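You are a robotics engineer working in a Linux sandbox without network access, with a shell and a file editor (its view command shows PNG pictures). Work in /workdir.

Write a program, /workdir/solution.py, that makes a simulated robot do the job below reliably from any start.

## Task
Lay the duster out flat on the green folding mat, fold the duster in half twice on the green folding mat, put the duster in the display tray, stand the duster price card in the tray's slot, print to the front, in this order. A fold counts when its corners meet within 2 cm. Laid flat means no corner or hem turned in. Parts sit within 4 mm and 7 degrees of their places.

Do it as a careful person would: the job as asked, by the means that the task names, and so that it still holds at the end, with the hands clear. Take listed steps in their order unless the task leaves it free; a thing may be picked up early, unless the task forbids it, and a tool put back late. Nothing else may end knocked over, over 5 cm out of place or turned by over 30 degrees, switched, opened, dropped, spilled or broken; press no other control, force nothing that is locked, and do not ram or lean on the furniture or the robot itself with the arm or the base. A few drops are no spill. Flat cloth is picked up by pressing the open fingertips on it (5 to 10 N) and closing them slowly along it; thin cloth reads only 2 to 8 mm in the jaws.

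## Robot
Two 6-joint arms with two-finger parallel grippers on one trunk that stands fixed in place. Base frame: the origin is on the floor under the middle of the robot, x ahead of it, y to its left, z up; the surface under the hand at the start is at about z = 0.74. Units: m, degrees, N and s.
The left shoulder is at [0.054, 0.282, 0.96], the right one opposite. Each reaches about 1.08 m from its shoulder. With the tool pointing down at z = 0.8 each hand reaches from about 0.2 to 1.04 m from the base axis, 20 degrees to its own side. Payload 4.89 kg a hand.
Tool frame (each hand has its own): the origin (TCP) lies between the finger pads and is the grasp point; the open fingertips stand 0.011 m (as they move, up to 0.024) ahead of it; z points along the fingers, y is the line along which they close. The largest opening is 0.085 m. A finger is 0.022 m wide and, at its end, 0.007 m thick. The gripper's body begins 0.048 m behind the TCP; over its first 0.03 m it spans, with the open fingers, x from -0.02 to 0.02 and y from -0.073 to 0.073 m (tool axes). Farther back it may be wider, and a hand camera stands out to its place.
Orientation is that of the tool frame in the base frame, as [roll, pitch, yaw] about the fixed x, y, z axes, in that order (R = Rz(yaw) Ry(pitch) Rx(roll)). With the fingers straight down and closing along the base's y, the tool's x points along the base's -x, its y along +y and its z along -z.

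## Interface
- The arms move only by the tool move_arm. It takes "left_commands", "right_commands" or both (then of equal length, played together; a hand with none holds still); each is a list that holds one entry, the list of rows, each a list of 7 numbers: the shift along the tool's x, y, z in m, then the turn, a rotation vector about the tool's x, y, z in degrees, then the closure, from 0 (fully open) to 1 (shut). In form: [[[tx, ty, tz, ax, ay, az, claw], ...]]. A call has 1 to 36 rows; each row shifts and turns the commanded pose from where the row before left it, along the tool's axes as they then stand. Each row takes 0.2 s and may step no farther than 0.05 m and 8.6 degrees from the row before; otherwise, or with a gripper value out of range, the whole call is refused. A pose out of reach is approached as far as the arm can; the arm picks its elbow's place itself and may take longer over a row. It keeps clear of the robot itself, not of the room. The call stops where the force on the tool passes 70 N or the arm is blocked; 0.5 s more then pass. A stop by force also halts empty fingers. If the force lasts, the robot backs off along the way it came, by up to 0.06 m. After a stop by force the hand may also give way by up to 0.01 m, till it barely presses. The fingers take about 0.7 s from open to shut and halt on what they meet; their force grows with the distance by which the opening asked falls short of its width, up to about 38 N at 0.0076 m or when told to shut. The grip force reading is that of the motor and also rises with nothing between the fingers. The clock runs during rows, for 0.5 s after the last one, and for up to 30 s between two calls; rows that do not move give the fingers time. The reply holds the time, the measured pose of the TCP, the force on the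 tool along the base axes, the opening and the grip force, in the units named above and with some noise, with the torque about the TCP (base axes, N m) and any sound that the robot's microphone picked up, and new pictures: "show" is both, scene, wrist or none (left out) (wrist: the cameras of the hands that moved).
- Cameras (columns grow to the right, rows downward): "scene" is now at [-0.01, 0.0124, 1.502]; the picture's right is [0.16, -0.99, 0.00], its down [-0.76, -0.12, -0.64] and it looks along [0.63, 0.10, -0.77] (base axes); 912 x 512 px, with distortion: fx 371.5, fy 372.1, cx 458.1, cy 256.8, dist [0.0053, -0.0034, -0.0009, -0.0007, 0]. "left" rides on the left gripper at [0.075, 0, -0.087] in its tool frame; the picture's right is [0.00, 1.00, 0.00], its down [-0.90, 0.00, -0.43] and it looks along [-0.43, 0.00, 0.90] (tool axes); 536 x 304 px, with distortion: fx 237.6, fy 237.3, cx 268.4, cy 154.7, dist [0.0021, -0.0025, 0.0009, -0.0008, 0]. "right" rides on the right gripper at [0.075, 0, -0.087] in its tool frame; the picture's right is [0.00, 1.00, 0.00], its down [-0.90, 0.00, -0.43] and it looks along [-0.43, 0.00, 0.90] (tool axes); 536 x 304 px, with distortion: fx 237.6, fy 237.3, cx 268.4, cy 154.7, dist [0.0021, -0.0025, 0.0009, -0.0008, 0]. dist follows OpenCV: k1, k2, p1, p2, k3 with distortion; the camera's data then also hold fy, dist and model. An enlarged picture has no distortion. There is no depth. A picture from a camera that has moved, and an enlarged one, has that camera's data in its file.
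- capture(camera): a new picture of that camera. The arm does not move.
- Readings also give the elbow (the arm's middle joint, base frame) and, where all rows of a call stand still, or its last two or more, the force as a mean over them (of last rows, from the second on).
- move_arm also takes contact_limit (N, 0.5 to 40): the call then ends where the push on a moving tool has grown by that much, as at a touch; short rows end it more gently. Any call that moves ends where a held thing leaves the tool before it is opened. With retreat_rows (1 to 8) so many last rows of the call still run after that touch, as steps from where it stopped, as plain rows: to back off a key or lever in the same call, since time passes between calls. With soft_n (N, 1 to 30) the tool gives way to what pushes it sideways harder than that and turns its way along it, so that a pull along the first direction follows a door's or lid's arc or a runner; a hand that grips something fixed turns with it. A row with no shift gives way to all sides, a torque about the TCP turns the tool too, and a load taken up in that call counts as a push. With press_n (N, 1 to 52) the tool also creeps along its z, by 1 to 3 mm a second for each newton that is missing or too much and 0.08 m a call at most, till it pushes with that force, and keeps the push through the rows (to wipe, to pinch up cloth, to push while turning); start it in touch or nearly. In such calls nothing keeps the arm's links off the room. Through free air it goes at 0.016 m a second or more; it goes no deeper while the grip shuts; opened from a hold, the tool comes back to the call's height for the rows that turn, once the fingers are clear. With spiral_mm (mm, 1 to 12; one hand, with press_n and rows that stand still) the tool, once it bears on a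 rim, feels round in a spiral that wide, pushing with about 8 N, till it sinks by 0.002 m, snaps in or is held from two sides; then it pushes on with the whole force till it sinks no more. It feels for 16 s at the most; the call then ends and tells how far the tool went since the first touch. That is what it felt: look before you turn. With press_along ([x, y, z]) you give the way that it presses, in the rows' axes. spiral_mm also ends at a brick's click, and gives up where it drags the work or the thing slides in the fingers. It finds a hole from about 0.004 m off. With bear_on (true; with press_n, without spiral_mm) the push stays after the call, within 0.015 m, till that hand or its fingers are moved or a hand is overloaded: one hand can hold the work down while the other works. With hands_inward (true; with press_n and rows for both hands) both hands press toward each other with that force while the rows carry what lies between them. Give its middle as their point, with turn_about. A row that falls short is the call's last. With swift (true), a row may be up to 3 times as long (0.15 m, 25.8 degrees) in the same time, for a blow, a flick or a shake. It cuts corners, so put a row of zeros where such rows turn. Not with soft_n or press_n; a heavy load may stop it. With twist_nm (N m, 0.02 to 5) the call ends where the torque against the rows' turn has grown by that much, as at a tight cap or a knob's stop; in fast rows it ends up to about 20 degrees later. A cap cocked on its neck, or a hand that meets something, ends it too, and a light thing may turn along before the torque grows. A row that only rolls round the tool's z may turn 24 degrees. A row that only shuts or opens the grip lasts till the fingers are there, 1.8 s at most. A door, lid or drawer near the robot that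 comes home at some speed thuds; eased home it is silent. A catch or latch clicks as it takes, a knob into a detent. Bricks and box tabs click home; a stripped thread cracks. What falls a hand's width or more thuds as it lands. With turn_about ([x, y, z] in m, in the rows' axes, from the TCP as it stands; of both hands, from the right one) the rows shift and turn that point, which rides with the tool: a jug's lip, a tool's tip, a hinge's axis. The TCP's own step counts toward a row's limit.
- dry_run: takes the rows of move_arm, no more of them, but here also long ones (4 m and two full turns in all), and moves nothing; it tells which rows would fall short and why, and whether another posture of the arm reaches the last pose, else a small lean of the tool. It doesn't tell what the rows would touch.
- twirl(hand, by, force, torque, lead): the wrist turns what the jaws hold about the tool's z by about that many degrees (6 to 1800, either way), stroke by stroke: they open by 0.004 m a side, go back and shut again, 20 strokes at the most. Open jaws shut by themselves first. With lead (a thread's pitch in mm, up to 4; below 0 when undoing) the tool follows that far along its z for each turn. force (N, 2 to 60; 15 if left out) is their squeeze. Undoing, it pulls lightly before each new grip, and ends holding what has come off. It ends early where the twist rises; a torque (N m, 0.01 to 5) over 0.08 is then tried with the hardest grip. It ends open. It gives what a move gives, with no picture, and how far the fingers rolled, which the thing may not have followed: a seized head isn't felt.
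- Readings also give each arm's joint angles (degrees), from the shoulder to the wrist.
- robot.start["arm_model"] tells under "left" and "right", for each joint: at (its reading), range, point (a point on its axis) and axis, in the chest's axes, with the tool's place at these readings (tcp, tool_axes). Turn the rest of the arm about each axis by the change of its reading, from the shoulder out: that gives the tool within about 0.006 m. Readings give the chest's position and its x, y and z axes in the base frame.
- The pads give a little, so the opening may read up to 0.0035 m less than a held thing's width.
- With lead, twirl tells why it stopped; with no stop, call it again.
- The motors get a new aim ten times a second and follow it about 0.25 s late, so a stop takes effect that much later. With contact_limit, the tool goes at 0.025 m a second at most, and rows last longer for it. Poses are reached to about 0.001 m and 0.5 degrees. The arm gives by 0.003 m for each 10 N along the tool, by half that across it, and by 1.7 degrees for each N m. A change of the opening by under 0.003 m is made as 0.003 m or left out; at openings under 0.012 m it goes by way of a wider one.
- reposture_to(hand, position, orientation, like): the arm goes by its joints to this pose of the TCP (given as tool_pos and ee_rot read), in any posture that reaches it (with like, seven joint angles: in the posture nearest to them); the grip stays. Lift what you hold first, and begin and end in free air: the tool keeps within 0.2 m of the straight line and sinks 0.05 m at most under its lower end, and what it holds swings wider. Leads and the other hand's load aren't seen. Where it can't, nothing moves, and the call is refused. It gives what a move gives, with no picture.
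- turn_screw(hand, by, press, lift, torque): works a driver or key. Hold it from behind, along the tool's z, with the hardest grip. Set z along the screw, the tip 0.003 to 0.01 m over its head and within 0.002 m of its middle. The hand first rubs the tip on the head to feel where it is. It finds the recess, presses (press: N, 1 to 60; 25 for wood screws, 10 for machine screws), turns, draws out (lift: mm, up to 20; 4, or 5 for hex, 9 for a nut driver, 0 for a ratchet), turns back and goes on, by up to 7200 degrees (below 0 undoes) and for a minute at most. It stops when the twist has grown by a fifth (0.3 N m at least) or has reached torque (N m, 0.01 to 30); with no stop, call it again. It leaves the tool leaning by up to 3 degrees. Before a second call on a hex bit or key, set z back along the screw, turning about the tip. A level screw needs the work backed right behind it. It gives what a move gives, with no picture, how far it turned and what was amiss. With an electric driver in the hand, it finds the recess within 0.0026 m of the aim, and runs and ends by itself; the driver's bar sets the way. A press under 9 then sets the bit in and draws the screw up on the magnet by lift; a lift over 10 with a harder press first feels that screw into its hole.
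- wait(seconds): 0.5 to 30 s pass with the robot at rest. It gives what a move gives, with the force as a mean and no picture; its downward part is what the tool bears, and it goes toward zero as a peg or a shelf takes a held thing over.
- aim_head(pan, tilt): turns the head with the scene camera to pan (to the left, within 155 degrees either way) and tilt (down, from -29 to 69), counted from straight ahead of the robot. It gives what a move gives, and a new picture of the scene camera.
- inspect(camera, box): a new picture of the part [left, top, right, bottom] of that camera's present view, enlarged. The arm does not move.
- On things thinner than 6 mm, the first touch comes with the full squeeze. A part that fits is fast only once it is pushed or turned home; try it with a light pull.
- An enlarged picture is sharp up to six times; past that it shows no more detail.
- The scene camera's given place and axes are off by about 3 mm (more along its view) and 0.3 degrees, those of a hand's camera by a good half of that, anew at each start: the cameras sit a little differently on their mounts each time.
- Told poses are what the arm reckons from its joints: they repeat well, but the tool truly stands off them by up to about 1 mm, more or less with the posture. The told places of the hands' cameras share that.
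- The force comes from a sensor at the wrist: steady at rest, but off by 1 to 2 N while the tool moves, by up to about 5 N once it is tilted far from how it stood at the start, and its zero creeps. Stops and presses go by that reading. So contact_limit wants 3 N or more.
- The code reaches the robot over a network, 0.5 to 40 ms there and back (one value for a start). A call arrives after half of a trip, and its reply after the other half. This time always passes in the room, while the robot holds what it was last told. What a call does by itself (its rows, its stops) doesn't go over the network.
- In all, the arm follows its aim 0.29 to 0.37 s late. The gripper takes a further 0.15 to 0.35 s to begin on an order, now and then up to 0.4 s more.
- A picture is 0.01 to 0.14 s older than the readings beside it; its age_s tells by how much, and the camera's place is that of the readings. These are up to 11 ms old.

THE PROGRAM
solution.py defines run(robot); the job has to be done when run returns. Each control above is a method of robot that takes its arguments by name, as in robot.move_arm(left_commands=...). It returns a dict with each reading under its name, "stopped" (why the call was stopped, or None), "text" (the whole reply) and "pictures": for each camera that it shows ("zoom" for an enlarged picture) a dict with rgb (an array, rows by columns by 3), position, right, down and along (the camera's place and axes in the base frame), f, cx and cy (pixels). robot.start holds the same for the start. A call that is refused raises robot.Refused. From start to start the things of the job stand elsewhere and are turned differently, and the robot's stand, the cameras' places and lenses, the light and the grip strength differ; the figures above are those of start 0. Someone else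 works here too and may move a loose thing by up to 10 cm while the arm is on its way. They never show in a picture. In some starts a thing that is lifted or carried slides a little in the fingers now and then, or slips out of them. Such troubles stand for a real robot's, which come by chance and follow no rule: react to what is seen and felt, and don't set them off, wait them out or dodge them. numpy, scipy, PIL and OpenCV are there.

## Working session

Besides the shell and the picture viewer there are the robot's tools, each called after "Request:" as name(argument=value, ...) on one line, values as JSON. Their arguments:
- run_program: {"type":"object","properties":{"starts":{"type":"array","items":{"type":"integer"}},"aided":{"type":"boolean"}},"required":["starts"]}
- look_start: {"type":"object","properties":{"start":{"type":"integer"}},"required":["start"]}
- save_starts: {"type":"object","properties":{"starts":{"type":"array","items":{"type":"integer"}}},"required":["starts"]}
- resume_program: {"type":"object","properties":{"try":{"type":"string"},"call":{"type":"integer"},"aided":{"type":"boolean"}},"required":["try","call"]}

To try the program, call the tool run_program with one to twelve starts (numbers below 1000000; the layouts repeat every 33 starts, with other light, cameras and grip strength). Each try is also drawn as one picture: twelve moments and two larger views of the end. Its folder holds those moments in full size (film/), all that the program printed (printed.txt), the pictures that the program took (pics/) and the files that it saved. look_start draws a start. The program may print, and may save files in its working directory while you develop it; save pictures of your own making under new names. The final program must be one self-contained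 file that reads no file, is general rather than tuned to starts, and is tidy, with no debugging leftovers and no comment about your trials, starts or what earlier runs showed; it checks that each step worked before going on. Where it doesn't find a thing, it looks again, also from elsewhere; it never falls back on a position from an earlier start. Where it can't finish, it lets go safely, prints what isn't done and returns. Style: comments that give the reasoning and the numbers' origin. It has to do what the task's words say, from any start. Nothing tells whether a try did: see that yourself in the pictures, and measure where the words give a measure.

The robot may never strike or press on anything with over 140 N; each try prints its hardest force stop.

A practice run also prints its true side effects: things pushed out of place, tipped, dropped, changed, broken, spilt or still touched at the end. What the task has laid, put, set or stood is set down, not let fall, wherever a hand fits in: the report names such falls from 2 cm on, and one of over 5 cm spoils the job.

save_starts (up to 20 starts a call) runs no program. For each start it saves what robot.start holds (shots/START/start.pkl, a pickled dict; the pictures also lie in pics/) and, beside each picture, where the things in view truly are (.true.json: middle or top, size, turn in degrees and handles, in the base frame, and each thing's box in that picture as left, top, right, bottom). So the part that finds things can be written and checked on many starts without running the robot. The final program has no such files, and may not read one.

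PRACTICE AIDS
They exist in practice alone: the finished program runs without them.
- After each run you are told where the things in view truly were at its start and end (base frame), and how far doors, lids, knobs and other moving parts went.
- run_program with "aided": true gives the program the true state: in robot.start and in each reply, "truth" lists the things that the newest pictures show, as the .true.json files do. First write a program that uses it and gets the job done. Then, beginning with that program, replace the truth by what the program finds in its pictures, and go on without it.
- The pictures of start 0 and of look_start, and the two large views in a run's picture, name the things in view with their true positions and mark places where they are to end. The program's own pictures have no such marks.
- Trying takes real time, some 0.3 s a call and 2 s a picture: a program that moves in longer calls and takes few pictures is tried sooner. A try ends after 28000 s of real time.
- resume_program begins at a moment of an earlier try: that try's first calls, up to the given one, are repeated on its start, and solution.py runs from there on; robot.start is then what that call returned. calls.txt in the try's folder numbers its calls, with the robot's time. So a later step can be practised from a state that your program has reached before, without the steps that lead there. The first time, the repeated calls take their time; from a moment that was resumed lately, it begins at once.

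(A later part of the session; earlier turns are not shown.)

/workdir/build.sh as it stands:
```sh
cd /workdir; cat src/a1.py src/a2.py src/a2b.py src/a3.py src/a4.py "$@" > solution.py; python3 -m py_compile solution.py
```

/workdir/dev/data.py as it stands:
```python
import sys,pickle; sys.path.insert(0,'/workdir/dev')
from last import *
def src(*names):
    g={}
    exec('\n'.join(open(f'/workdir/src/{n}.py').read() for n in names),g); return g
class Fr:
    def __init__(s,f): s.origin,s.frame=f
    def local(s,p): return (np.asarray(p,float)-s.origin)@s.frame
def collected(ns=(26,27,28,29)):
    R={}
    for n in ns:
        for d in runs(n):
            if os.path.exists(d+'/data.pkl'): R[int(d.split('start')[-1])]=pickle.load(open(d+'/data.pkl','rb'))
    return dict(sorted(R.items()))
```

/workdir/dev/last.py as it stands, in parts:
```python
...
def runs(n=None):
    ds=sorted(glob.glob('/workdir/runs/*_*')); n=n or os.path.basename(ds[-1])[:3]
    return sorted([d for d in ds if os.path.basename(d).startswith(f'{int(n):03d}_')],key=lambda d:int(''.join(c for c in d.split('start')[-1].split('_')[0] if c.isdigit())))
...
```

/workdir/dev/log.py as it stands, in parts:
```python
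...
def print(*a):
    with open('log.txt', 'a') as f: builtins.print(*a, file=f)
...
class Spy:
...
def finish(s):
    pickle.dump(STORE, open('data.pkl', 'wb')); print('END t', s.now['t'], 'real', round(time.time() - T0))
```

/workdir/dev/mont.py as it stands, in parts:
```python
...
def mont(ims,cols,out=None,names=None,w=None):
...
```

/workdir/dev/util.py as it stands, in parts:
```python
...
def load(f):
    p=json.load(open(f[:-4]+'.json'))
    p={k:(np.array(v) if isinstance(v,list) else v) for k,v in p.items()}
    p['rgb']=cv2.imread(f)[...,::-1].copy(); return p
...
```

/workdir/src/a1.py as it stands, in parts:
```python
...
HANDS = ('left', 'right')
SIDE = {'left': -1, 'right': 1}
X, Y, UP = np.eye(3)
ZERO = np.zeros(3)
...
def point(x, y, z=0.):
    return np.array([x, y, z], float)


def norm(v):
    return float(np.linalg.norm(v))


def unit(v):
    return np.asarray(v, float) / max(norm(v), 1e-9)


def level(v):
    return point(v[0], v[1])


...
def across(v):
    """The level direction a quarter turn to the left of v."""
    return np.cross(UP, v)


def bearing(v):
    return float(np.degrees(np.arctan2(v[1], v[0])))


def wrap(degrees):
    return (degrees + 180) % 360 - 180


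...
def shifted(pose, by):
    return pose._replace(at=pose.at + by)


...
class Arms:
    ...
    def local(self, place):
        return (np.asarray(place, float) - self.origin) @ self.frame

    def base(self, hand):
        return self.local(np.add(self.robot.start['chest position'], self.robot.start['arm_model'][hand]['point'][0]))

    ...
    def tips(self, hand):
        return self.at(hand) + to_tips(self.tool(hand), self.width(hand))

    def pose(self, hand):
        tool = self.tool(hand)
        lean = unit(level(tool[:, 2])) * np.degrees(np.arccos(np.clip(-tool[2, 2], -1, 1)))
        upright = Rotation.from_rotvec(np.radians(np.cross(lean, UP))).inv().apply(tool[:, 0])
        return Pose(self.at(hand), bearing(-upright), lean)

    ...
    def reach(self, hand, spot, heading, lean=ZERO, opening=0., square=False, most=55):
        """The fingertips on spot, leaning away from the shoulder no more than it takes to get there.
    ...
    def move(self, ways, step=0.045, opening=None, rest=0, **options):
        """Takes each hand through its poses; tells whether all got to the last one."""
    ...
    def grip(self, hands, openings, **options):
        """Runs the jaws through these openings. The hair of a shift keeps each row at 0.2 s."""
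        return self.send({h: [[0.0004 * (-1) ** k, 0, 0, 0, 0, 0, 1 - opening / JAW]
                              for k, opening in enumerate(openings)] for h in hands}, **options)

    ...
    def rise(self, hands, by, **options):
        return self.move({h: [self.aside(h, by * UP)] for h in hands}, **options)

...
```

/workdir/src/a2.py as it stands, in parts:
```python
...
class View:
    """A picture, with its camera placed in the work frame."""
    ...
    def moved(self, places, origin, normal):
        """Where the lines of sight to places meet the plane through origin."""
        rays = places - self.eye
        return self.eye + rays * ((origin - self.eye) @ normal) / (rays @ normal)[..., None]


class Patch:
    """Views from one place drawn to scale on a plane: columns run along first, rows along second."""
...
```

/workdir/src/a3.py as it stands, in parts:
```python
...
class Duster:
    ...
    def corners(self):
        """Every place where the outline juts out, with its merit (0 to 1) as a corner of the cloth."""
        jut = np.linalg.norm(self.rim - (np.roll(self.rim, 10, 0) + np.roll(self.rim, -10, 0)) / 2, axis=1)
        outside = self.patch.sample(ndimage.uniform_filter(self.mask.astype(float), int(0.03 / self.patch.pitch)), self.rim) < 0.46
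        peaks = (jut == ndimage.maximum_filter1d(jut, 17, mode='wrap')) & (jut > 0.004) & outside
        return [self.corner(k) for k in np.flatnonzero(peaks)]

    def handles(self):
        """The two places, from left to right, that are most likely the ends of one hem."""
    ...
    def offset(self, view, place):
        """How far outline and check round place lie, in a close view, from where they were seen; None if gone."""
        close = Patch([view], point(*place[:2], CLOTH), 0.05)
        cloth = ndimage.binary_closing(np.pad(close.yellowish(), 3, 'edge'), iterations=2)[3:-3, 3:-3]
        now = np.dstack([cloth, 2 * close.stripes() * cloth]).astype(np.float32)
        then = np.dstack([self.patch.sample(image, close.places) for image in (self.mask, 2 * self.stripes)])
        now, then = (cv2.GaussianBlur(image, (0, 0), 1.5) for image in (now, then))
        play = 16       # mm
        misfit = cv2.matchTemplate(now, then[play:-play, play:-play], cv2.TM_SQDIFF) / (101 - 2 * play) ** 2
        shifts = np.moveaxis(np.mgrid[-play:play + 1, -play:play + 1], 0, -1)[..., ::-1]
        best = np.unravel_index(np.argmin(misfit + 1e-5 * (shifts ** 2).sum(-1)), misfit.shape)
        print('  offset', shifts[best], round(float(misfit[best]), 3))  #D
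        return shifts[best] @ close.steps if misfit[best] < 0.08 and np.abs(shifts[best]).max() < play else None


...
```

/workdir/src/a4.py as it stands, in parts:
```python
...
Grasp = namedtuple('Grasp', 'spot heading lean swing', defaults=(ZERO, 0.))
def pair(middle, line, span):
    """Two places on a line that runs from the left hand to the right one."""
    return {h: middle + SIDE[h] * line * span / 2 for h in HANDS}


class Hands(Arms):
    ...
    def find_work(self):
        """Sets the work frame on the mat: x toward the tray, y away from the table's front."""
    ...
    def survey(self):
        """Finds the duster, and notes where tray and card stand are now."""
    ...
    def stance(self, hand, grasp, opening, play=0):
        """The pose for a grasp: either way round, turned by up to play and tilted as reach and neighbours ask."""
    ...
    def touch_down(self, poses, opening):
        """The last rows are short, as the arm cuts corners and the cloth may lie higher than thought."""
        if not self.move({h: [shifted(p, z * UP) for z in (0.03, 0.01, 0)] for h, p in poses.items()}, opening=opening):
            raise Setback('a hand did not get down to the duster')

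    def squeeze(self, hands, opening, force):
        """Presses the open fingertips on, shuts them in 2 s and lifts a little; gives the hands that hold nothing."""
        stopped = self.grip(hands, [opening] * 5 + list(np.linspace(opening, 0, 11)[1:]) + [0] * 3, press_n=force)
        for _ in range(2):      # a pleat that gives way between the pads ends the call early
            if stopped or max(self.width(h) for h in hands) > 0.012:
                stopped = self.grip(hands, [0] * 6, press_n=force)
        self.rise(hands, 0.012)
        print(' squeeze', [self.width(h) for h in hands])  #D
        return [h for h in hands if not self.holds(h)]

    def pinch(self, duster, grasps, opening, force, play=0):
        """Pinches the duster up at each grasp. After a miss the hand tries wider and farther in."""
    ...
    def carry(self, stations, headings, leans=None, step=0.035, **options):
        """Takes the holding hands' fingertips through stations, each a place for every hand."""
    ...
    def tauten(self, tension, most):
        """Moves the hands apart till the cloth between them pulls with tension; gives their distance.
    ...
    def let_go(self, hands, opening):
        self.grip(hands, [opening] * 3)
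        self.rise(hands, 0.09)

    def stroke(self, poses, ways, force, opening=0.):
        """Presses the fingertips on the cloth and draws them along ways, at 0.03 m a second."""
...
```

```bash
cd /workdir; for d in runs/029_*; do echo == $d; cut -c1-200 $d/log.txt; done | head -230
```

```text
== runs/029_start1
mat (array([-0.003,  0.001,  0.   ]), 0.0)
SURVEY 4 call 5 t 3.6 area 0.38 open 0.4 top 0.067 [-28 -16   1] [90 -4  1] [158 133   1] [-104  105    1] [143 119 153 263]
LAY [-0.112  0.122  0.002] 0.33 [0.155 0.132 0.002] 0.94 1.0 edge False
 stance ('left', 156, array([0., 0.])) ('right', -165, array([0., 0.]))
  offset [ 0 -4] 0.004
  offset [0 3] 0.001
 squeeze [0.0029, 0.0024]
 taut -0.1 0.251:4.7 0.245:2.2
  MISS 0.006 ['left', 'right']
SURVEY 9 call 21 t 38.0 area 0.86 open 0.88 top 0.033 [-164 -103    1] [ 136 -166    1] [131 139  15] [-132  138    1] [243 306 306 263]
LAY [-0.165 -0.103  0.002] 0.06 [ 0.132 -0.165  0.002] 0.98 -1.0 edge False
 stance ('left', 193, array([0., 0.])) ('right', 135, array([0., 0.]))
  offset [ 2 -2] 0.021
  offset [3 3] 0.001
 squeeze [0.0036, 0.0024]
 taut 0.8 0.271:0.2 0.283:1.5 0.286:3.6 0.282:1.9
SURVEY 14 call 39 t 75.0 area 0.844 open 0.85 top 0.021 [-159 -143    3] [ 148 -148    1] [119 150   6] [-178   98    4] [242 308 299 302]
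LAY [-0.179  0.108  0.002] 0.56 [0.118 0.152 0.002] 0.93 1.0 edge True
 stance ('left', 143, array([0., 0.])) ('right', -129, array([0., 0.]))
  offset [ 1 -5] 0.003
  offset [-2  2] 0.004
 squeeze [0.0024, 0.0012]
 taut -0.1 0.271:0.5 0.275:0.5 0.279:0.6 0.283:0.8 0.286:0.7 0.290:1.1 0.294:1.9
SURVEY 19 call 61 t 122.9 area 0.958 open 0.97 top 0.016 [-209 -151    1] [ 107 -193    1] [138 122   7] [-168  145    2] [299 319 316 307]
END t 122.9 real 423
== runs/029_start10
mat (array([-0.005, -0.005,  0.   ]), 0.0)
SURVEY 4 call 5 t 3.5 area 0.375 open 0.4 top 0.056 [-4 68  1] [119  88  26] [177 171   1] [-38 217  -1] [153 127 105 221]
LAY [-0.078  0.173  0.002] 0.19 [0.176 0.17  0.002] 0.47 1.0 edge True
 stance ('left', 185, array([-4., -0.])) ('right', 165, array([0., 0.]))
  offset [-3 -2] 0.007
  offset [3 2] 0.008
 squeeze [0.0023, 0.0023]
 taut -0.5 0.244:0.3 0.255:1.2 0.259:0.7 0.264:0.9 0.267:0.7 0.271:0.5 0.274:0.3 0.287:0.8 0.291:1.0 0.294:2.0
SURVEY 9 call 29 t 47.0 area 0.813 open 0.82 top 0.026 [-212  -80    1] [  95 -159    1] [141 138  17] [-158   78    1] [167 316 301 306]
LAY [-0.209 -0.08   0.002] 0.87 [ 0.092 -0.159  0.002] 0.93 -1.0 edge False
 stance ('left', 208, array([0., 0.])) ('right', 124, array([0., 0.]))
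  offset [0 1] 0.001
  offset [ 3 -1] 0.001
 squeeze [0.0032, 0.0]
 squeeze [0.0017]
 taut -0.5 0.275:0.4 0.286:2.6
SURVEY 14 call 50 t 93.9 area 0.826 open 0.84 top 0.018 [-149 -146   11] [ 138 -137    1] [152 123   1] [-161  115    1] [261 287 261 313]
LAY [-0.161  0.132  0.002] 0.48 [0.154 0.138 0.002] 0.49 1.0 edge False
 stance ('left', 139, array([0., 0.])) ('right', -137, array([0., 0.]))
  offset [0 0] 0.001
  offset [0 3] 0.002
 squeeze [0.0032, 0.002]
 taut -0.3 0.272:0.1 0.285:0.7 0.288:0.7 0.291:1.3 0.296:2.5
SURVEY 19 call 69 t 141.1 area 0.847 open 0.87 top 0.025 [-175 -129    1] [ 143 -156    1] [147 138   1] [-139  123    1] [254 319 294 286]
END t 141.1 real 490
== runs/029_start11
mat (array([0.007, 0.006, 0.   ]), 0.0)
SURVEY 4 call 5 t 3.6 area 0.317 open 0.32 top 0.059 [-93 -14   1] [ 9 -4 36] [112  77   7] [-122  126    1] [142 108 134 238]
LAY [-0.151  0.105  0.002] 0.11 [0.114 0.08  0.002] 0.86 1.0 edge True
 stance ('left', 173, array([0., 0.])) ('right', 170, array([0., 0.]))
  offset [-6 -4] 0.042
  offset [-5 -2] 0.004
 squeeze [0.0028, 0.0028]
 taut 0.0 0.246:0.4 0.250:0.6 0.253:0.6 0.257:0.6 0.262:0.6 0.265:1.1 0.269:2.0
SURVEY 9 call 26 t 63.3 area 0.855 open 0.88 top 0.035 [-195 -104    1] [ 116 -152    1] [146 147   5] [-119  118    2] [235 315 301 267]
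LAY [-0.19  -0.104  0.002] 0.94 [ 0.116 -0.151  0.002] 0.51 -1.0 edge False
 stance ('left', 211, array([0., 0.])) ('right', 132, array([0., 0.]))
  offset [-4  2] 0.001
  offset [-1 -1] 0.001
 squeeze [0.0024, 0.0016]
 taut 0.3 0.273:0.3 0.285:0.2 0.297:1.5 0.300:2.5
SURVEY 14 call 44 t 115.5 area 0.883 open 0.9 top 0.037 [-150 -146    7] [ 151 -128    1] [153 159   1] [-120  126    1] [274 302 287 274]
LAY [-0.113  0.154  0.002] 0.02 [0.153 0.158 0.002] 0.95 1.0 edge False
 stance ('left', 125, array([0., 0.])) ('right', -138, array([0., 0.]))
  offset [-3 -3] 0.012
  offset [-3  1] 0.001
 squeeze [0.0028, 0.0]
 squeeze [0.002]
 taut 0.1 0.250:3.6 0.246:2.2
SURVEY 19 call 64 t 167.4 area 0.856 open 0.88 top 0.028 [-173 -142    1] [ 103 -146    1] [110 138   1] [-127  135    1] [281 276 284 238]
END t 167.4 real 562
== runs/029_start13
mat (array([-0.005,  0.003,  0.   ]), 0.0)
SURVEY 4 call 5 t 3.4 area 0.382 open 0.38 top 0.056 [-92  47   1] [14  9 17] [136  75   1] [-91 236  -1] [189 113 140 278]
LAY [-0.087  0.247  0.002] 0.19 [0.134 0.075 0.002] 0.95 1.0 edge True
 stance ('left', 100, array([-4., 21.])) ('right', 153, array([0., 0.]))
  offset [2 7] 0.006
  offset [-2  2] 0.004
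 squeeze [0.0015, 0.0028]
 taut 0.6 0.262:2.4
SURVEY 9 call 20 t 50.3 area 0.886 open 0.89 top 0.022 [-146 -179    1] [ 168 -149    1] [145 144   4] [-136  130    2] [309 315 294 280]
LAY [-0.146 -0.18   0.002] 0.95 [ 0.168 -0.148  0.002] 0.85 -1.0 edge False
 stance ('left', 44, array([0., 0.])) ('right', 148, array([0., 0.]))
  offset [2 1] 0.001
  offset [-1  3] 0.001
 squeeze [0.0025, 0.0019]
 taut 0.1 0.270:0.1 0.282:0.0 0.294:0.8 0.298:0.6 0.302:1.3 0.305:2.8
SURVEY 14 call 40 t 88.4 area 0.928 open 0.94 top 0.02 [-145 -138   16] [ 152 -144    1] [178 147   1] [-137  176    1] [314 297 292 316]
LAY [-0.137  0.174  0.002] 0.55 [0.175 0.146 0.002] 0.78 1.0 edge False
 stance ('left', 132, array([-7.,  8.])) ('right', -141, array([0., 0.]))
  offset [1 2] 0.001
  offset [-2  0] 0.004
 squeeze [0.0015, 0.0031]
 taut 0.3 0.275:0.0 0.287:0.8 0.291:1.2 0.293:2.8
SURVEY 19 call 58 t 125.5 area 0.859 open 0.86 top 0.034 [-129 -139    1] [ 169 -148    1] [149 152  16] [-140  139    2] [278 298 301 290]
END t 125.5 real 425
== runs/029_start17
mat (array([-0.008,  0.   ,  0.   ]), 0.0)
SURVEY 4 call 5 t 3.5 area 0.392 open 0.4 top 0.058 [-93 -30   1] [ 45 -10  12] [108  95   1] [-111  125    1] [157 140 122 221]
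LAY [-0.15   0.108  0.002] 0.27 [0.102 0.093 0.002] 0.82 1.0 edge True
 stance ('left', 192, array([0., 0.])) ('right', 163, array([0., 0.]))
  offset [ 3 -1] 0.007
  offset [ 2 -3] 0.014
 squeeze [0.0032, 0.0023]
 taut 0.1 0.234:0.0 0.246:0.9 0.250:0.6 0.254:0.9 0.258:1.0 0.262:1.7 0.266:3.4 0.262:1.6 0.266:3.4 0.263:2.4
SURVEY 9 call 29 t 48.6 area 0.807 open 0.82 top 0.032 [-175 -103    1] [  83 -172    1] [141 134  19] [-131  136    1] [244 267 311 272]
LAY [-0.181 -0.104  0.002] 0.47 [ 0.08  -0.171  0.002] 0.98 -1.0 edge False
 stance ('left', 208, array([0., 0.])) ('right', 124, array([0., 0.]))
  offset [ 2 -1] 0.005
  offset [3 0] 0.001
  MOVE stopped in row 1 (right hand): the held thing left the tool; the commanded pose is now the
 squeeze [0.004, 0.0]
 squeeze [0.0023]
 taut 0.2 0.249:1.8
SURVEY 14 call 47 t 105.4 area 0.817 open 0.84 top 0.021 [-134 -146    1] [ 127 -145    1] [139 146   5] [-166  127    1] [275 260 291 305]
LAY [-0.179  0.126  0.002] 0.45 [0.135 0.147 0.002] 0.94 1.0 edge False
 stance ('left', 153, array([0., 0.])) ('right', -138, array([0., 0.]))
  offset [ 2 -4] 0.008
  offset [ 2 -1] 0.002
 squeeze [0.0029, 0.0016]
 taut 0.3 0.273:0.4 0.285:0.1 0.297:3.8 0.292:1.6 0.297:3.8 0.292:1.6 0.298:4.2 0.292:2.0
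SURVEY 19 call 69 t 149.8 area 0.876 open 0.89 top 0.027 [-171 -133    4] [ 105 -153    1] [141 136   1] [-142  124    1] [258 276 291 284]
END t 149.8 real 488
== runs/029_start2
mat (array([-0.004, -0.   ,  0.   ]), 0.0)
SURVEY 4 call 5 t 3.6 area 0.371 open 0.4 top 0.062 [-76  33   1] [40 39  1] [124 175   1] [-120  154    1] [128 116 160 245]
LAY [-0.135  0.161  0.002] 0.29 [0.124 0.175 0.002] 0.89 1.0 edge True
 stance ('left', 161, array([-3.,  1.])) ('right', -172, array([0., 0.]))
  offset [-4 -3] 0.005
  offset [0 2] 0.001
 squeeze [0.0033, 0.0024]
 taut -0.0 0.246:0.3 0.258:3.1
SURVEY 9 call 22 t 40.7 area 0.842 open 0.86 top 0.03 [-170 -148    1] [ 146 -151    1] [132 129  19] [-151  141    1] [289 316 281 284]
LAY [-0.168 -0.147  0.002] 0.89 [ 0.146 -0.151  0.002] 0.74 -1.0 edge False
 stance ('left', 35, array([0., 0.])) ('right', 141, array([0., 0.]))
  offset [0 1] 0.001
  offset [1 3] 0.001
 squeeze [0.002, 0.0029]
 taut -0.8 0.272:0.2 0.285:1.0 0.289:1.1 0.292:2.4
SURVEY 14 call 41 t 81.6 area 0.913 open 0.94 top 0.021 [-137 -144    3] [ 143 -132    1] [162 174   3] [-152  143    1] [288 280 307 315]
LAY [-0.149  0.143  0.002] 0.68 [0.162 0.175 0.002] 0.93 1.0 edge False
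 stance ('left', 148, array([0., 0.])) ('right', -132, array([0., 0.]))
  offset [-2  1] 0.003
  offset [-1  1] 0.002
 squeeze [0.002, 0.0024]
 taut -0.4 0.270:0.5 0.275:0.2 0.287:0.0 0.298:1.4 0.303:2.9
SURVEY 19 call 61 t 122.0 area 0.85 open 0.88 top 0.02 [-164 -114    1] [ 126 -134    1] [153 136  13] [-149  143    1] [257 291 272 302]
END t 122.0 real 394
== runs/029_start21
mat (array([ 0.003, -0.005,  0.   ]), 0.0)
SURVEY 4 call 5 t 4.8 area 0.341 open 0.34 top 0.054 [9 1 1] [121  -2   1] [229  81  -1] [  3 154  25] [155 112 136 238]
LAY [-0.031  0.136  0.002] 0.18 [0.224 0.08  0.002] 0.91 1.0 edge False
 stance ('left', 182, array([0., 0.])) ('right', 165, array([0., 0.]))
  offset [ -2 -11] 0.032
  offset [2 0] 0.003
 squeeze [0.0042, 0.0027]
 taut 0.2 0.242:0.5 0.246:0.8 0.249:0.7 0.254:1.4 0.258:1.8
SURVEY 9 call 25 t 45.2 area 0.707 open 0.7 top 0.041 [-129  -86    1] [  68 -145    1] [121 154  17] [-99 133  21] [222 205 305 222]
LAY [-0.187 -0.091  0.002] 0.43 [ 0.065 -0.144  0.002] 0.98 -1.0 edge False
 stance ('left', 213, array([0., 0.])) ('right', 125, array([0., 0.]))
  offset [ 6 -3] 0.002
  offset [1 1] 0.001
 squeeze [0.0034, 0.0023]
 taut 0.7 0.238:3.8 0.233:2.3
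SURVEY 14 call 42 t 83.3 area 0.79 open 0.8 top 0.031 [-149  -98    1] [ 114 -138    6] [131 156   1] [-120  133    1] [233 267 295 253]
LAY [-0.145  0.168  0.002] 0.5 [0.13  0.153 0.002] 0.85 1.0 edge True
 stance ('left', 122, array([-5.,  9.])) ('right', -140, array([0., 0.]))
  offset [ 1 -2] 0.002
  offset [ 1 -1] 0.001
 squeeze [0.0019, 0.0023]
 taut 0.7 0.268:6.3 0.259:1.8
SURVEY 19 call 58 t 127.8 area 0.849 open 0.86 top 0.028 [-123 -181    1] [ 167 -147    1] [133 143   6] [-113  111    1] [292 291 292 248]
END t 127.8 real 439
== runs/029_start32
mat (array([ 0.003, -0.005,  0.   ]), 0.0)
SURVEY 4 call 5 t 3.5 area 0.376 open 0.37 top 0.051 [-50  -5   1] [59  6  1] [130 129  28] [-99 111   1] [126 109 144 231]
LAY [-0.126  0.137  0.002] 0.11 [0.137 0.144 0.002] 0.31 1.0 edge False
 stance ('left', 162, array([0., 0.])) ('right', -159, array([0., 0.]))
  offset [-2 -6] 0.002
  offset [ -9 -11] 0.008
 squeeze [0.0036, 0.0023]
 taut 0.0 0.238:0.0 0.249:1.7 0.253:3.9 0.248:2.4
SURVEY 9 call 25 t 42.1 area 0.742 open 0.75 top 0.034 [-103 -150    1] [ 146 -131    1] [129  99  21] [-125  128   31] [280 250 231 255]
LAY [-0.13  -0.152  0.002] 0.48 [ 0.147 -0.131  0.002] 0.95 -1.0 edge False
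 stance ('left', 46, array([0., 0.])) ('right', 142, array([0., 0.]))
  offset [6 1] 0.003
  offset [-3  2] 0.001
 squeeze [0.0104, 0.0016]
 taut -0.1 0.257:0.5 0.262:1.2 0.265:2.0
SURVEY 14 call 42 t 80.8 area 0.915 open 0.92 top 0.019 [-168 -155   15] [ 131 -142    4] [143 149   1] [-161  145    6] [299 299 291 304]
LAY [-0.162  0.144  0.002] 0.02 [0.143 0.147 0.002] 0.89 1.0 edge True
 stance ('left', 135, array([-1.,  1.])) ('right', -135, array([0., 0.]))
  offset [1 0] 0.001
  offset [-2  0] 0.001
 squeeze [0.0023, 0.0016]
 taut -0.1 0.273:0.5 0.277:0.7 0.281:1.0 0.284:2.3
SURVEY 19 call 60 t 119.7 area 0.943 open 0.95 top 0.016 [-199 -138    1] [ 116 -179    1] [139 135   2] [-158  148    6] [289 317 316 297]
END t 119.7 real 456
== runs/029_start4
mat (array([-0.006,  0.003,  0.   ]), 0.0)
SURVEY 4 call 5 t 3.5 area 0.333 open 0.36 top 0.058 [-42 -22   2] [ 90 -29  17] [150  40   1] [-16  62  30] [ 93 133  93 170]
LAY [-0.079  0.065  0.002] 0.28 [0.149 0.039 0.002] 0.73 1.0 edge False
 stance ('left', 185, array([0., 0.])) ('right', 144, array([0., 0.]))
  offset [-1  1] 0.035
  offset [0 3] 0.003
 squeeze [0.0125, 0.0025]
 taut -0.2 0.213:0.4 0.217:0.5 0.221:0.4 0.225:0.5 0.229:0.4 0.233:0.3 0.245:0.3 0.257:0.5 0.261:0.8 0.265:0.8 0.269:0.9 0.273:0.8 0.276:0.7 0.281:0.9 0.285:1.4 0.288:1.1
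SURVEY 9 call 37 t 54.7 area 0.733 open 0.75 top 0.043 [-163  -29    1] [  42 -154    1] [148 137  18] [-122   92   43] [134 240 311 275]
LAY [-0.199 -0.051  0.002] 0.28 [ 0.043 -0.154  0.002] 0.95 -1.0 edge False
 stance ('left', 210, array([0., 0.])) ('right', 295, array([0., 0.]))
  offset [ 0 -3] 0.005
  offset [-3  2] 0.001
 squeeze [0.0027, 0.0]
  MOVE stopped in row 1 (right hand): the held thing left the tool; the commanded pose is now the
 squeeze [0.0]
 squeeze [0.002]
 taut 1.5 0.234:7.0 0.222:3.2
SURVEY 14 call 61 t 105.6 area 0.771 open 0.79 top 0.029 [ -88 -120    2] [ 105 -159    1] [127 149   4] [-172  143    6] [276 197 308 298]
LAY [-0.17   0.153  0.002] 0.32 [0.128 0.145 0.002] 0.9 1.0 edge True
 stance ('left', 136, array([-3.,  2.])) ('right', -139, array([0., 0.]))
  offset [-2 -1] 0.003
  offset [-1  5] 0.002
 squeeze [0.0025, 0.002]
```

```bash
cd /workdir/dev; cat > v4.py <<'E'
from v2 import *
def store(d): return pickle.load(open(d+'/data.pkl','rb')) if os.path.exists(d+'/data.pkl') else []
def surveys(d):
    S=store(d); out=[]
    for k,e in enumerate(S):
        if e['tag']=='survey0':
            F=Fr(e['frame']); out.append(([View(e['pic'],F),View(S[k+1]['pic'],F)],S[k+1]['truth'].get('duster'),F,e['t']))
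    return out
def plain(v,t,F,half=0.21,pitch=0.0016,c=ZERO):
    P=Patch(v,point(c[0],c[1],0.002),half,pitch,X,-Y); im=np.ascontiguousarray(np.clip(P.rgb[...,::-1]*1.3,0,255).astype(np.uint8))
    px=lambda q:tuple(int(round(x)) for x in (q-P.corner)@np.linalg.pinv(P.steps))
    if t:
        for k,p in enumerate(F.local(t['own_corners'])): cv2.circle(im,px(v[0].moved(p,0.002*UP,UP)),4,(255,0,0) if p[2]<0.006 else (0,0,255),1)
    return im
if __name__=='__main__':
    n=sys.argv[1]; ks=[int(x) for x in sys.argv[2].split(',')] if sys.argv[2]!='all' else None; cols=int(sys.argv[3]); sel=[int(x) for x in sys.argv[4].split(',')] if len(sys.argv)>4 and sys.argv[4]!='all' else None
    pitch=float(sys.argv[5]) if len(sys.argv)>5 else 0.0016
    ims=[];nm=[]
    for d in runs(n):
        s=int(d.split('start')[-1])
        if sel and s not in sel: continue
        Q=surveys(d)
        for k in (ks or range(len(Q))):
            if -len(Q)<=k<len(Q): v,t,F,tt=Q[k]; ims.append(plain(v,t,F,pitch=pitch)); nm.append(f'{s}/{k} '+(str(t['lies_open']) if t else ''))
            else: ims.append(np.zeros((10,10,3),np.uint8)); nm.append('')
    mont(ims,cols,'/workdir/view/v.png',nm)
E
python3 v4.py 29 1,2,3 6; grep -h -A12 FAIL ../runs/029_start{6,9}/log.txt | cut -c1-150 | tail -22; grep -h -E "LAY|REACH|MOVE" ../runs/029_start{5,6,9}/log.txt | cut -c1-150
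```

```text
    ~~~~~^^^^^^^^^^^^^^^^^^^^^^^^^^
  File "solution.py", line 752, in lay
    self.carry([at(0.105, 0.025), at(0.135, 0.002)], end, {h: ahead * 30 for h in HANDS}, step=0.03)
    ~~~~~~~~~~^^^^^^^^^^^^^^^^^^^^^^^^^^^^^^^^^^^^^^^^^^^^^^^^^^^^^^^^^^^^^^^^^^^^^^^^^^^^^^^^^^^^^^
  File "solution.py", line 667, in carry
    raise Setback('the duster slipped from the fingers')
<run_path>.Setback: the duster slipped from the fingers

END t 115.9 real 409
--
FAIL d = s.survey()
    ~~~~~^^^^^^^^^^^^^^^^^^^^^^^^
  File "solution.py", line 741, in lay
    self.pinch(duster, grasps, 0.065, 5, play=30)
    ~~~~~~~~~~^^^^^^^^^^^^^^^^^^^^^^^^^^^^^^^^^^^
  File "solution.py", line 651, in pinch
    poses = self.close_in(duster, {h: grasp.spot for h, grasp in grasps.items()}, poses, opening)
  File "solution.py", line 629, in close_in
    raise Setback('the duster no longer lies where it was seen')
<run_path>.Setback: the duster no longer lies where it was seen

END t 8.6 real 19
LAY [-0.171  0.121  0.002] 0.28 [0.092 0.119 0.002] 0.76 1.0 edge True
LAY [-0.176 -0.107  0.002] 0.52 [ 0.11  -0.152  0.002] 0.95 -1.0 edge False
  MOVE stopped in row 1 (right hand): the held thing left the tool; the commanded pose is now the
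LAY [-0.125  0.167  0.002] 0.77 [0.176 0.122 0.002] 0.6 1.0 edge False
LAY [-0.07   0.101  0.002] 0.26 [0.174 0.103 0.002] 0.75 1.0 edge True
LAY [-0.185 -0.071  0.002] 0.46 [ 0.087 -0.146  0.002] 0.98 -1.0 edge False
LAY [-0.141  0.154  0.002] 0.06 [0.167 0.149 0.002] 0.89 1.0 edge False
  MOVE stopped in row 6 (right hand): the held thing left the tool; the commanded pose is now the
LAY [-0.041  0.098  0.002] 0.29 [0.176 0.185 0.002] 0.48 1.0 edge False
```

View /workdir/view/v.png

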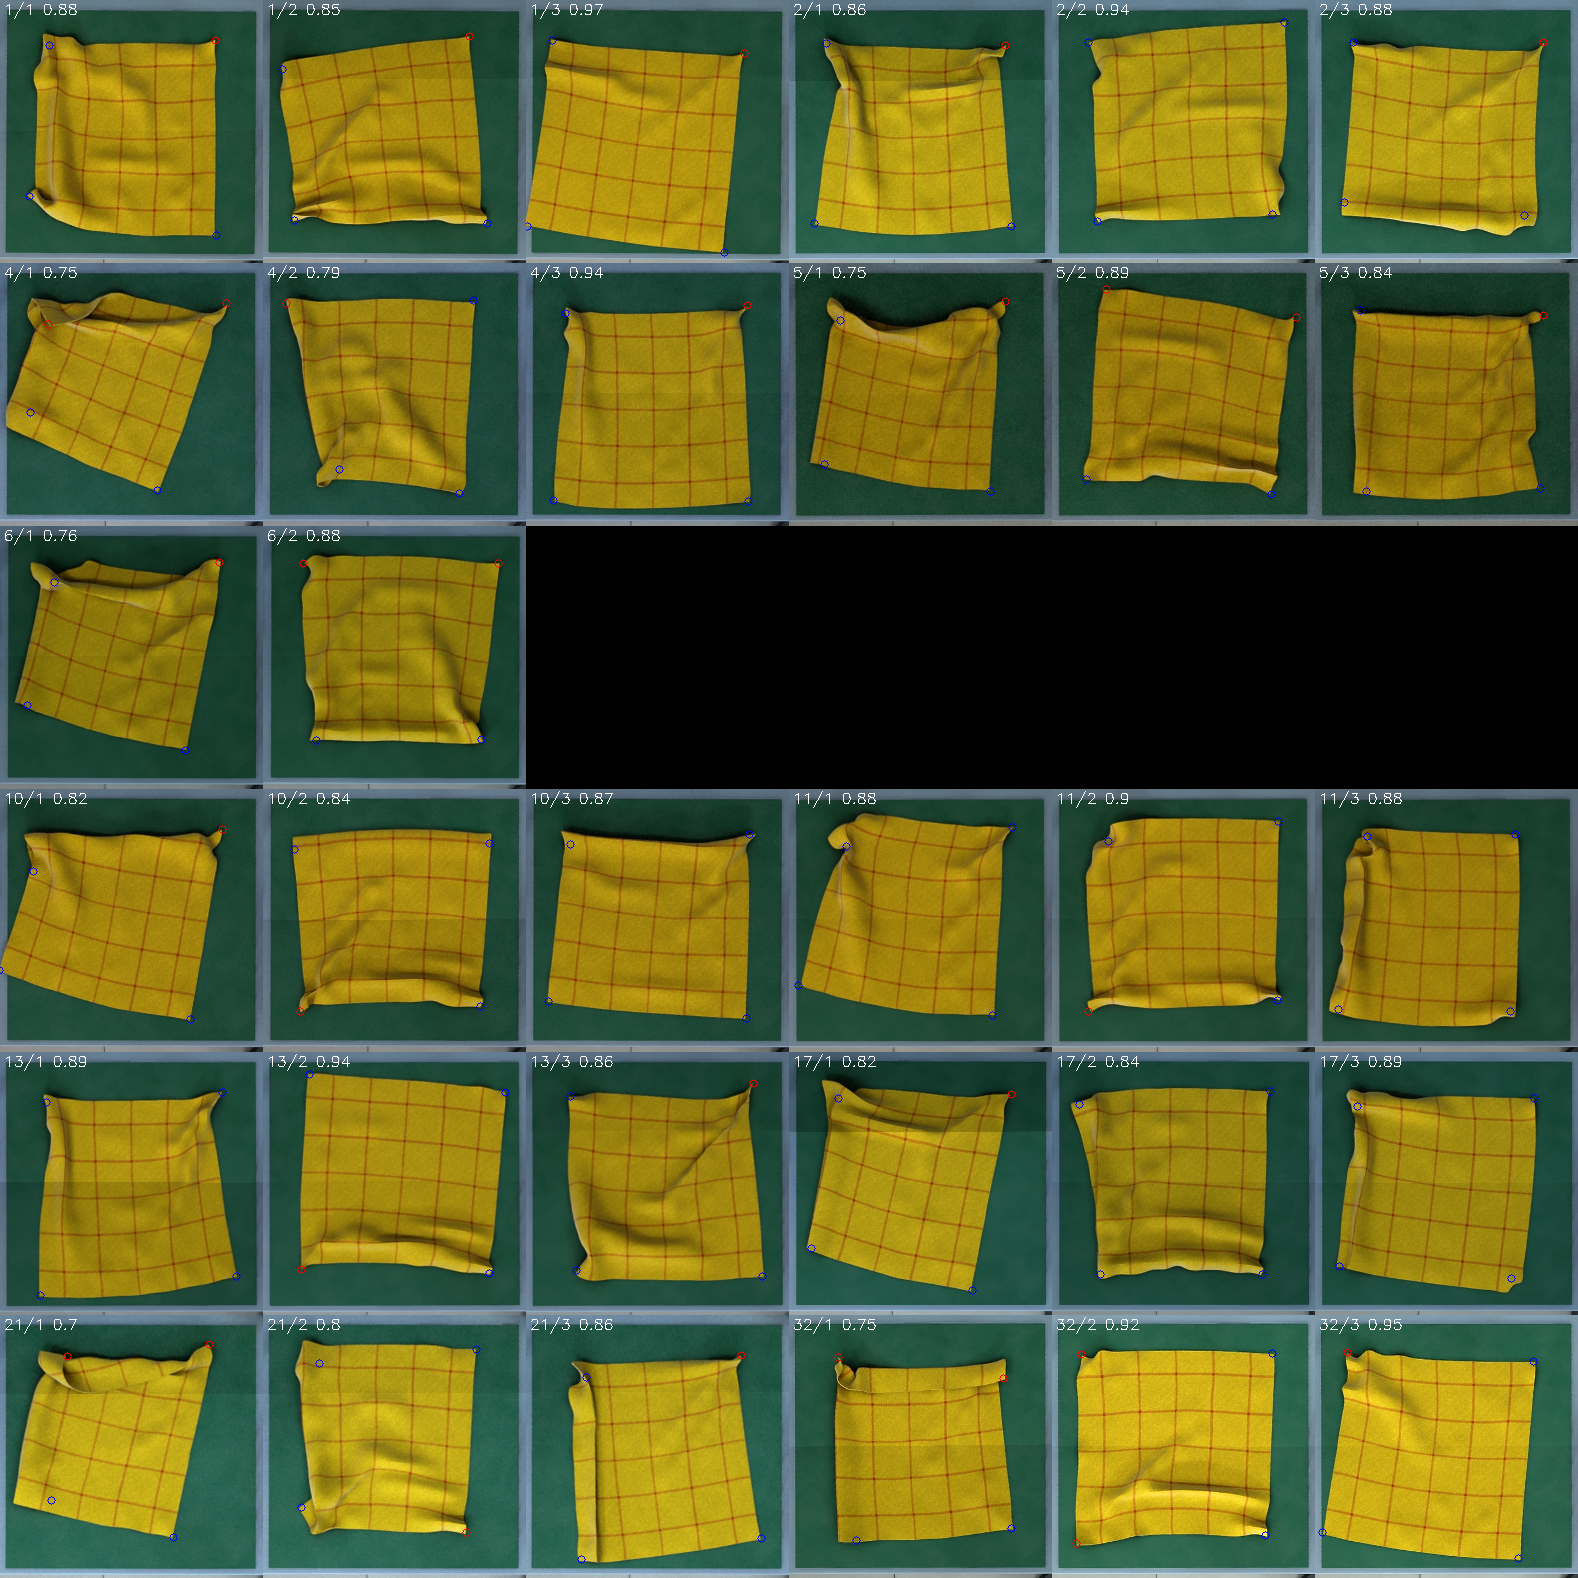

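```bash
cd /workdir; grep -h "offset" runs/029_start9/log.txt; python3 - <<'E'
s=open('src/a3.py').read()
s=s.replace("misfit[best] < 0.08 and np.abs(shifts[best]).max() < play else None","misfit[best] < 0.1 else None")
open('src/a3.py','w').write(s)
s=open('src/a4.py').read()
s=s.replace('''        self.rise(hands, 0.012)
''','''        self.rise(hands, 0.012) or self.rise(hands, 0.008)
''')
open('src/a4.py','w').write(s)
E
cat > dev/c3.py <<'E'
class Job(Hands):
    def lay(self, duster, ends, du=0., vend=0.135, T=2.5, inset=0.016):
        a, b = ends; ahead = Y
        grasps = {}
        for h, c in zip(HANDS, ends):
            swing = wrap(bearing(-ahead - SIDE[h] * X) - bearing(c.inward))
            grasps[h] = Grasp(c.at + inset * c.inward, bearing(c.inward), ZERO, swing)
        print('LAY', a.at, round(a.merit, 2), b.at, round(b.merit, 2))
        self.pinch(duster, grasps, 0.065, 5, play=30)
        now = {h: self.pose(h).heading for h in HANDS}
        end = {h: grasps[h].heading + grasps[h].swing + 180 * round(wrap(now[h] - grasps[h].heading) / 180) for h in HANDS}
        span = min(norm(self.tips('right') - self.tips('left')) - 0.005, 0.27)
        self.carry([{h: self.tips(h) + 0.06 * UP for h in HANDS}], now)
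        at = lambda v, z: pair(v * ahead + z * UP + du * X, X, span)
        self.carry([at(-0.05, 0.33), at(-0.28, 0.35)], end, step=0.04, rest=2)
        span = self.tauten(T, 0.32)
        self.carry([at(-0.28, 0.06), at(-0.15, 0.03)], end, step=0.04)
        self.carry([at(vend - 0.03, 0.025), at(vend, 0.002)], end, {h: ahead * 30 for h in HANDS}, step=0.03)
        self.let_go(HANDS, 0.05)
    def finger(self, h, spot, way, opening=0.):
        far = max(spot, spot + way, key=lambda p: norm(level(p - self.base(h))))
        p = self.stance(h, Grasp(far, self.pose(h).heading), opening, 45)
        return shifted(p, spot - far)
    def drag(self, spots, ways, force=4):
        poses = {h: self.finger(h, level(spots[h]) + 0.003 * UP, ways[h]) for h in spots}
        self.move({h: [self.reach(h, level(spots[h]) + 0.07 * UP, *p[1:])] for h, p in poses.items()}, opening=0)
        self.stroke(poses, ways, force)
    def pin(self, h, spot):
        p = self.finger(h, level(spot) + 0.003 * UP, ZERO)
        self.move({h: [shifted(p, 0.07 * UP)]}, opening=0); self.touch_down({h: p}, 0)
        self.grip([h], [0] * 6, press_n=10, bear_on=True)
def ends_at(d, sign):
    cs = d.corners()
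    return [max(cs, key=lambda c: c.at @ point(SIDE[h], sign) + 0.03 * c.merit) for h in HANDS]
def run(robot):
    s = Job(Spy(robot))
    try:
        s.find_work(); d = s.survey(); go(s, d)
    except Exception as e:
        print('FAIL', traceback.format_exc()[-300:])
    finish(s)
E
cat > dev/c3a.py <<'E'
def go(s, d):
    s.lay(d, d.handles(), du=-0.015, vend=0.17); d = s.survey()
    f = dict(zip(HANDS, ends_at(d, -1))); line = unit(f['right'].at - f['left'].at); back = across(line)
    s.drag({h: f[h].at + 0.06 * back - SIDE[h] * line * 0.03 for h in HANDS}, {h: -0.07 * back for h in HANDS}); d = s.survey()
    fr = ends_at(d, -1)[1].at; br = ends_at(d, 1)[1].at; e = unit(br - fr); n = -across(e)
    s.drag({'left': fr + 0.06 * e - 0.025 * n, 'right': br - 0.05 * e - 0.025 * n}, {h: 0.05 * n for h in HANDS}); d = s.survey()
    bl, br = [c.at for c in ends_at(d, 1)]; m = d.middle
    s.move({'left': [s.reach('left', point(-0.12, 0.05, 0.15), 135)]}); s.pin('right', m + point(0.11, -0.06))
    for tgt in (bl, (bl + br) / 2 - 0.04 * X):
        u = unit(level(tgt - m)); s.drag({'left': tgt - 0.09 * u}, {'left': 0.13 * u}, 3)
    s.rise(['right'], 0.08); s.pin('left', m + point(-0.11, -0.06))
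    u = unit(level(br - m)); s.drag({'right': br - 0.09 * u}, {'right': 0.12 * u}, 3); s.rise(['left'], 0.08); d = s.survey()
E
cat > dev/c3b.py <<'E'
def go(s, d):
    s.lay(d, d.handles()); d = s.survey()
    s.lay(d, ends_at(d, -1)); d = s.survey()
    s.lay(d, ends_at(d, -1)); d = s.survey()
E
sh build.sh dev/log.py dev/c3.py dev/c3a.py
```

```text
  offset [ -4 -16] 0.015
  offset [ 3 -1] 0.018
```

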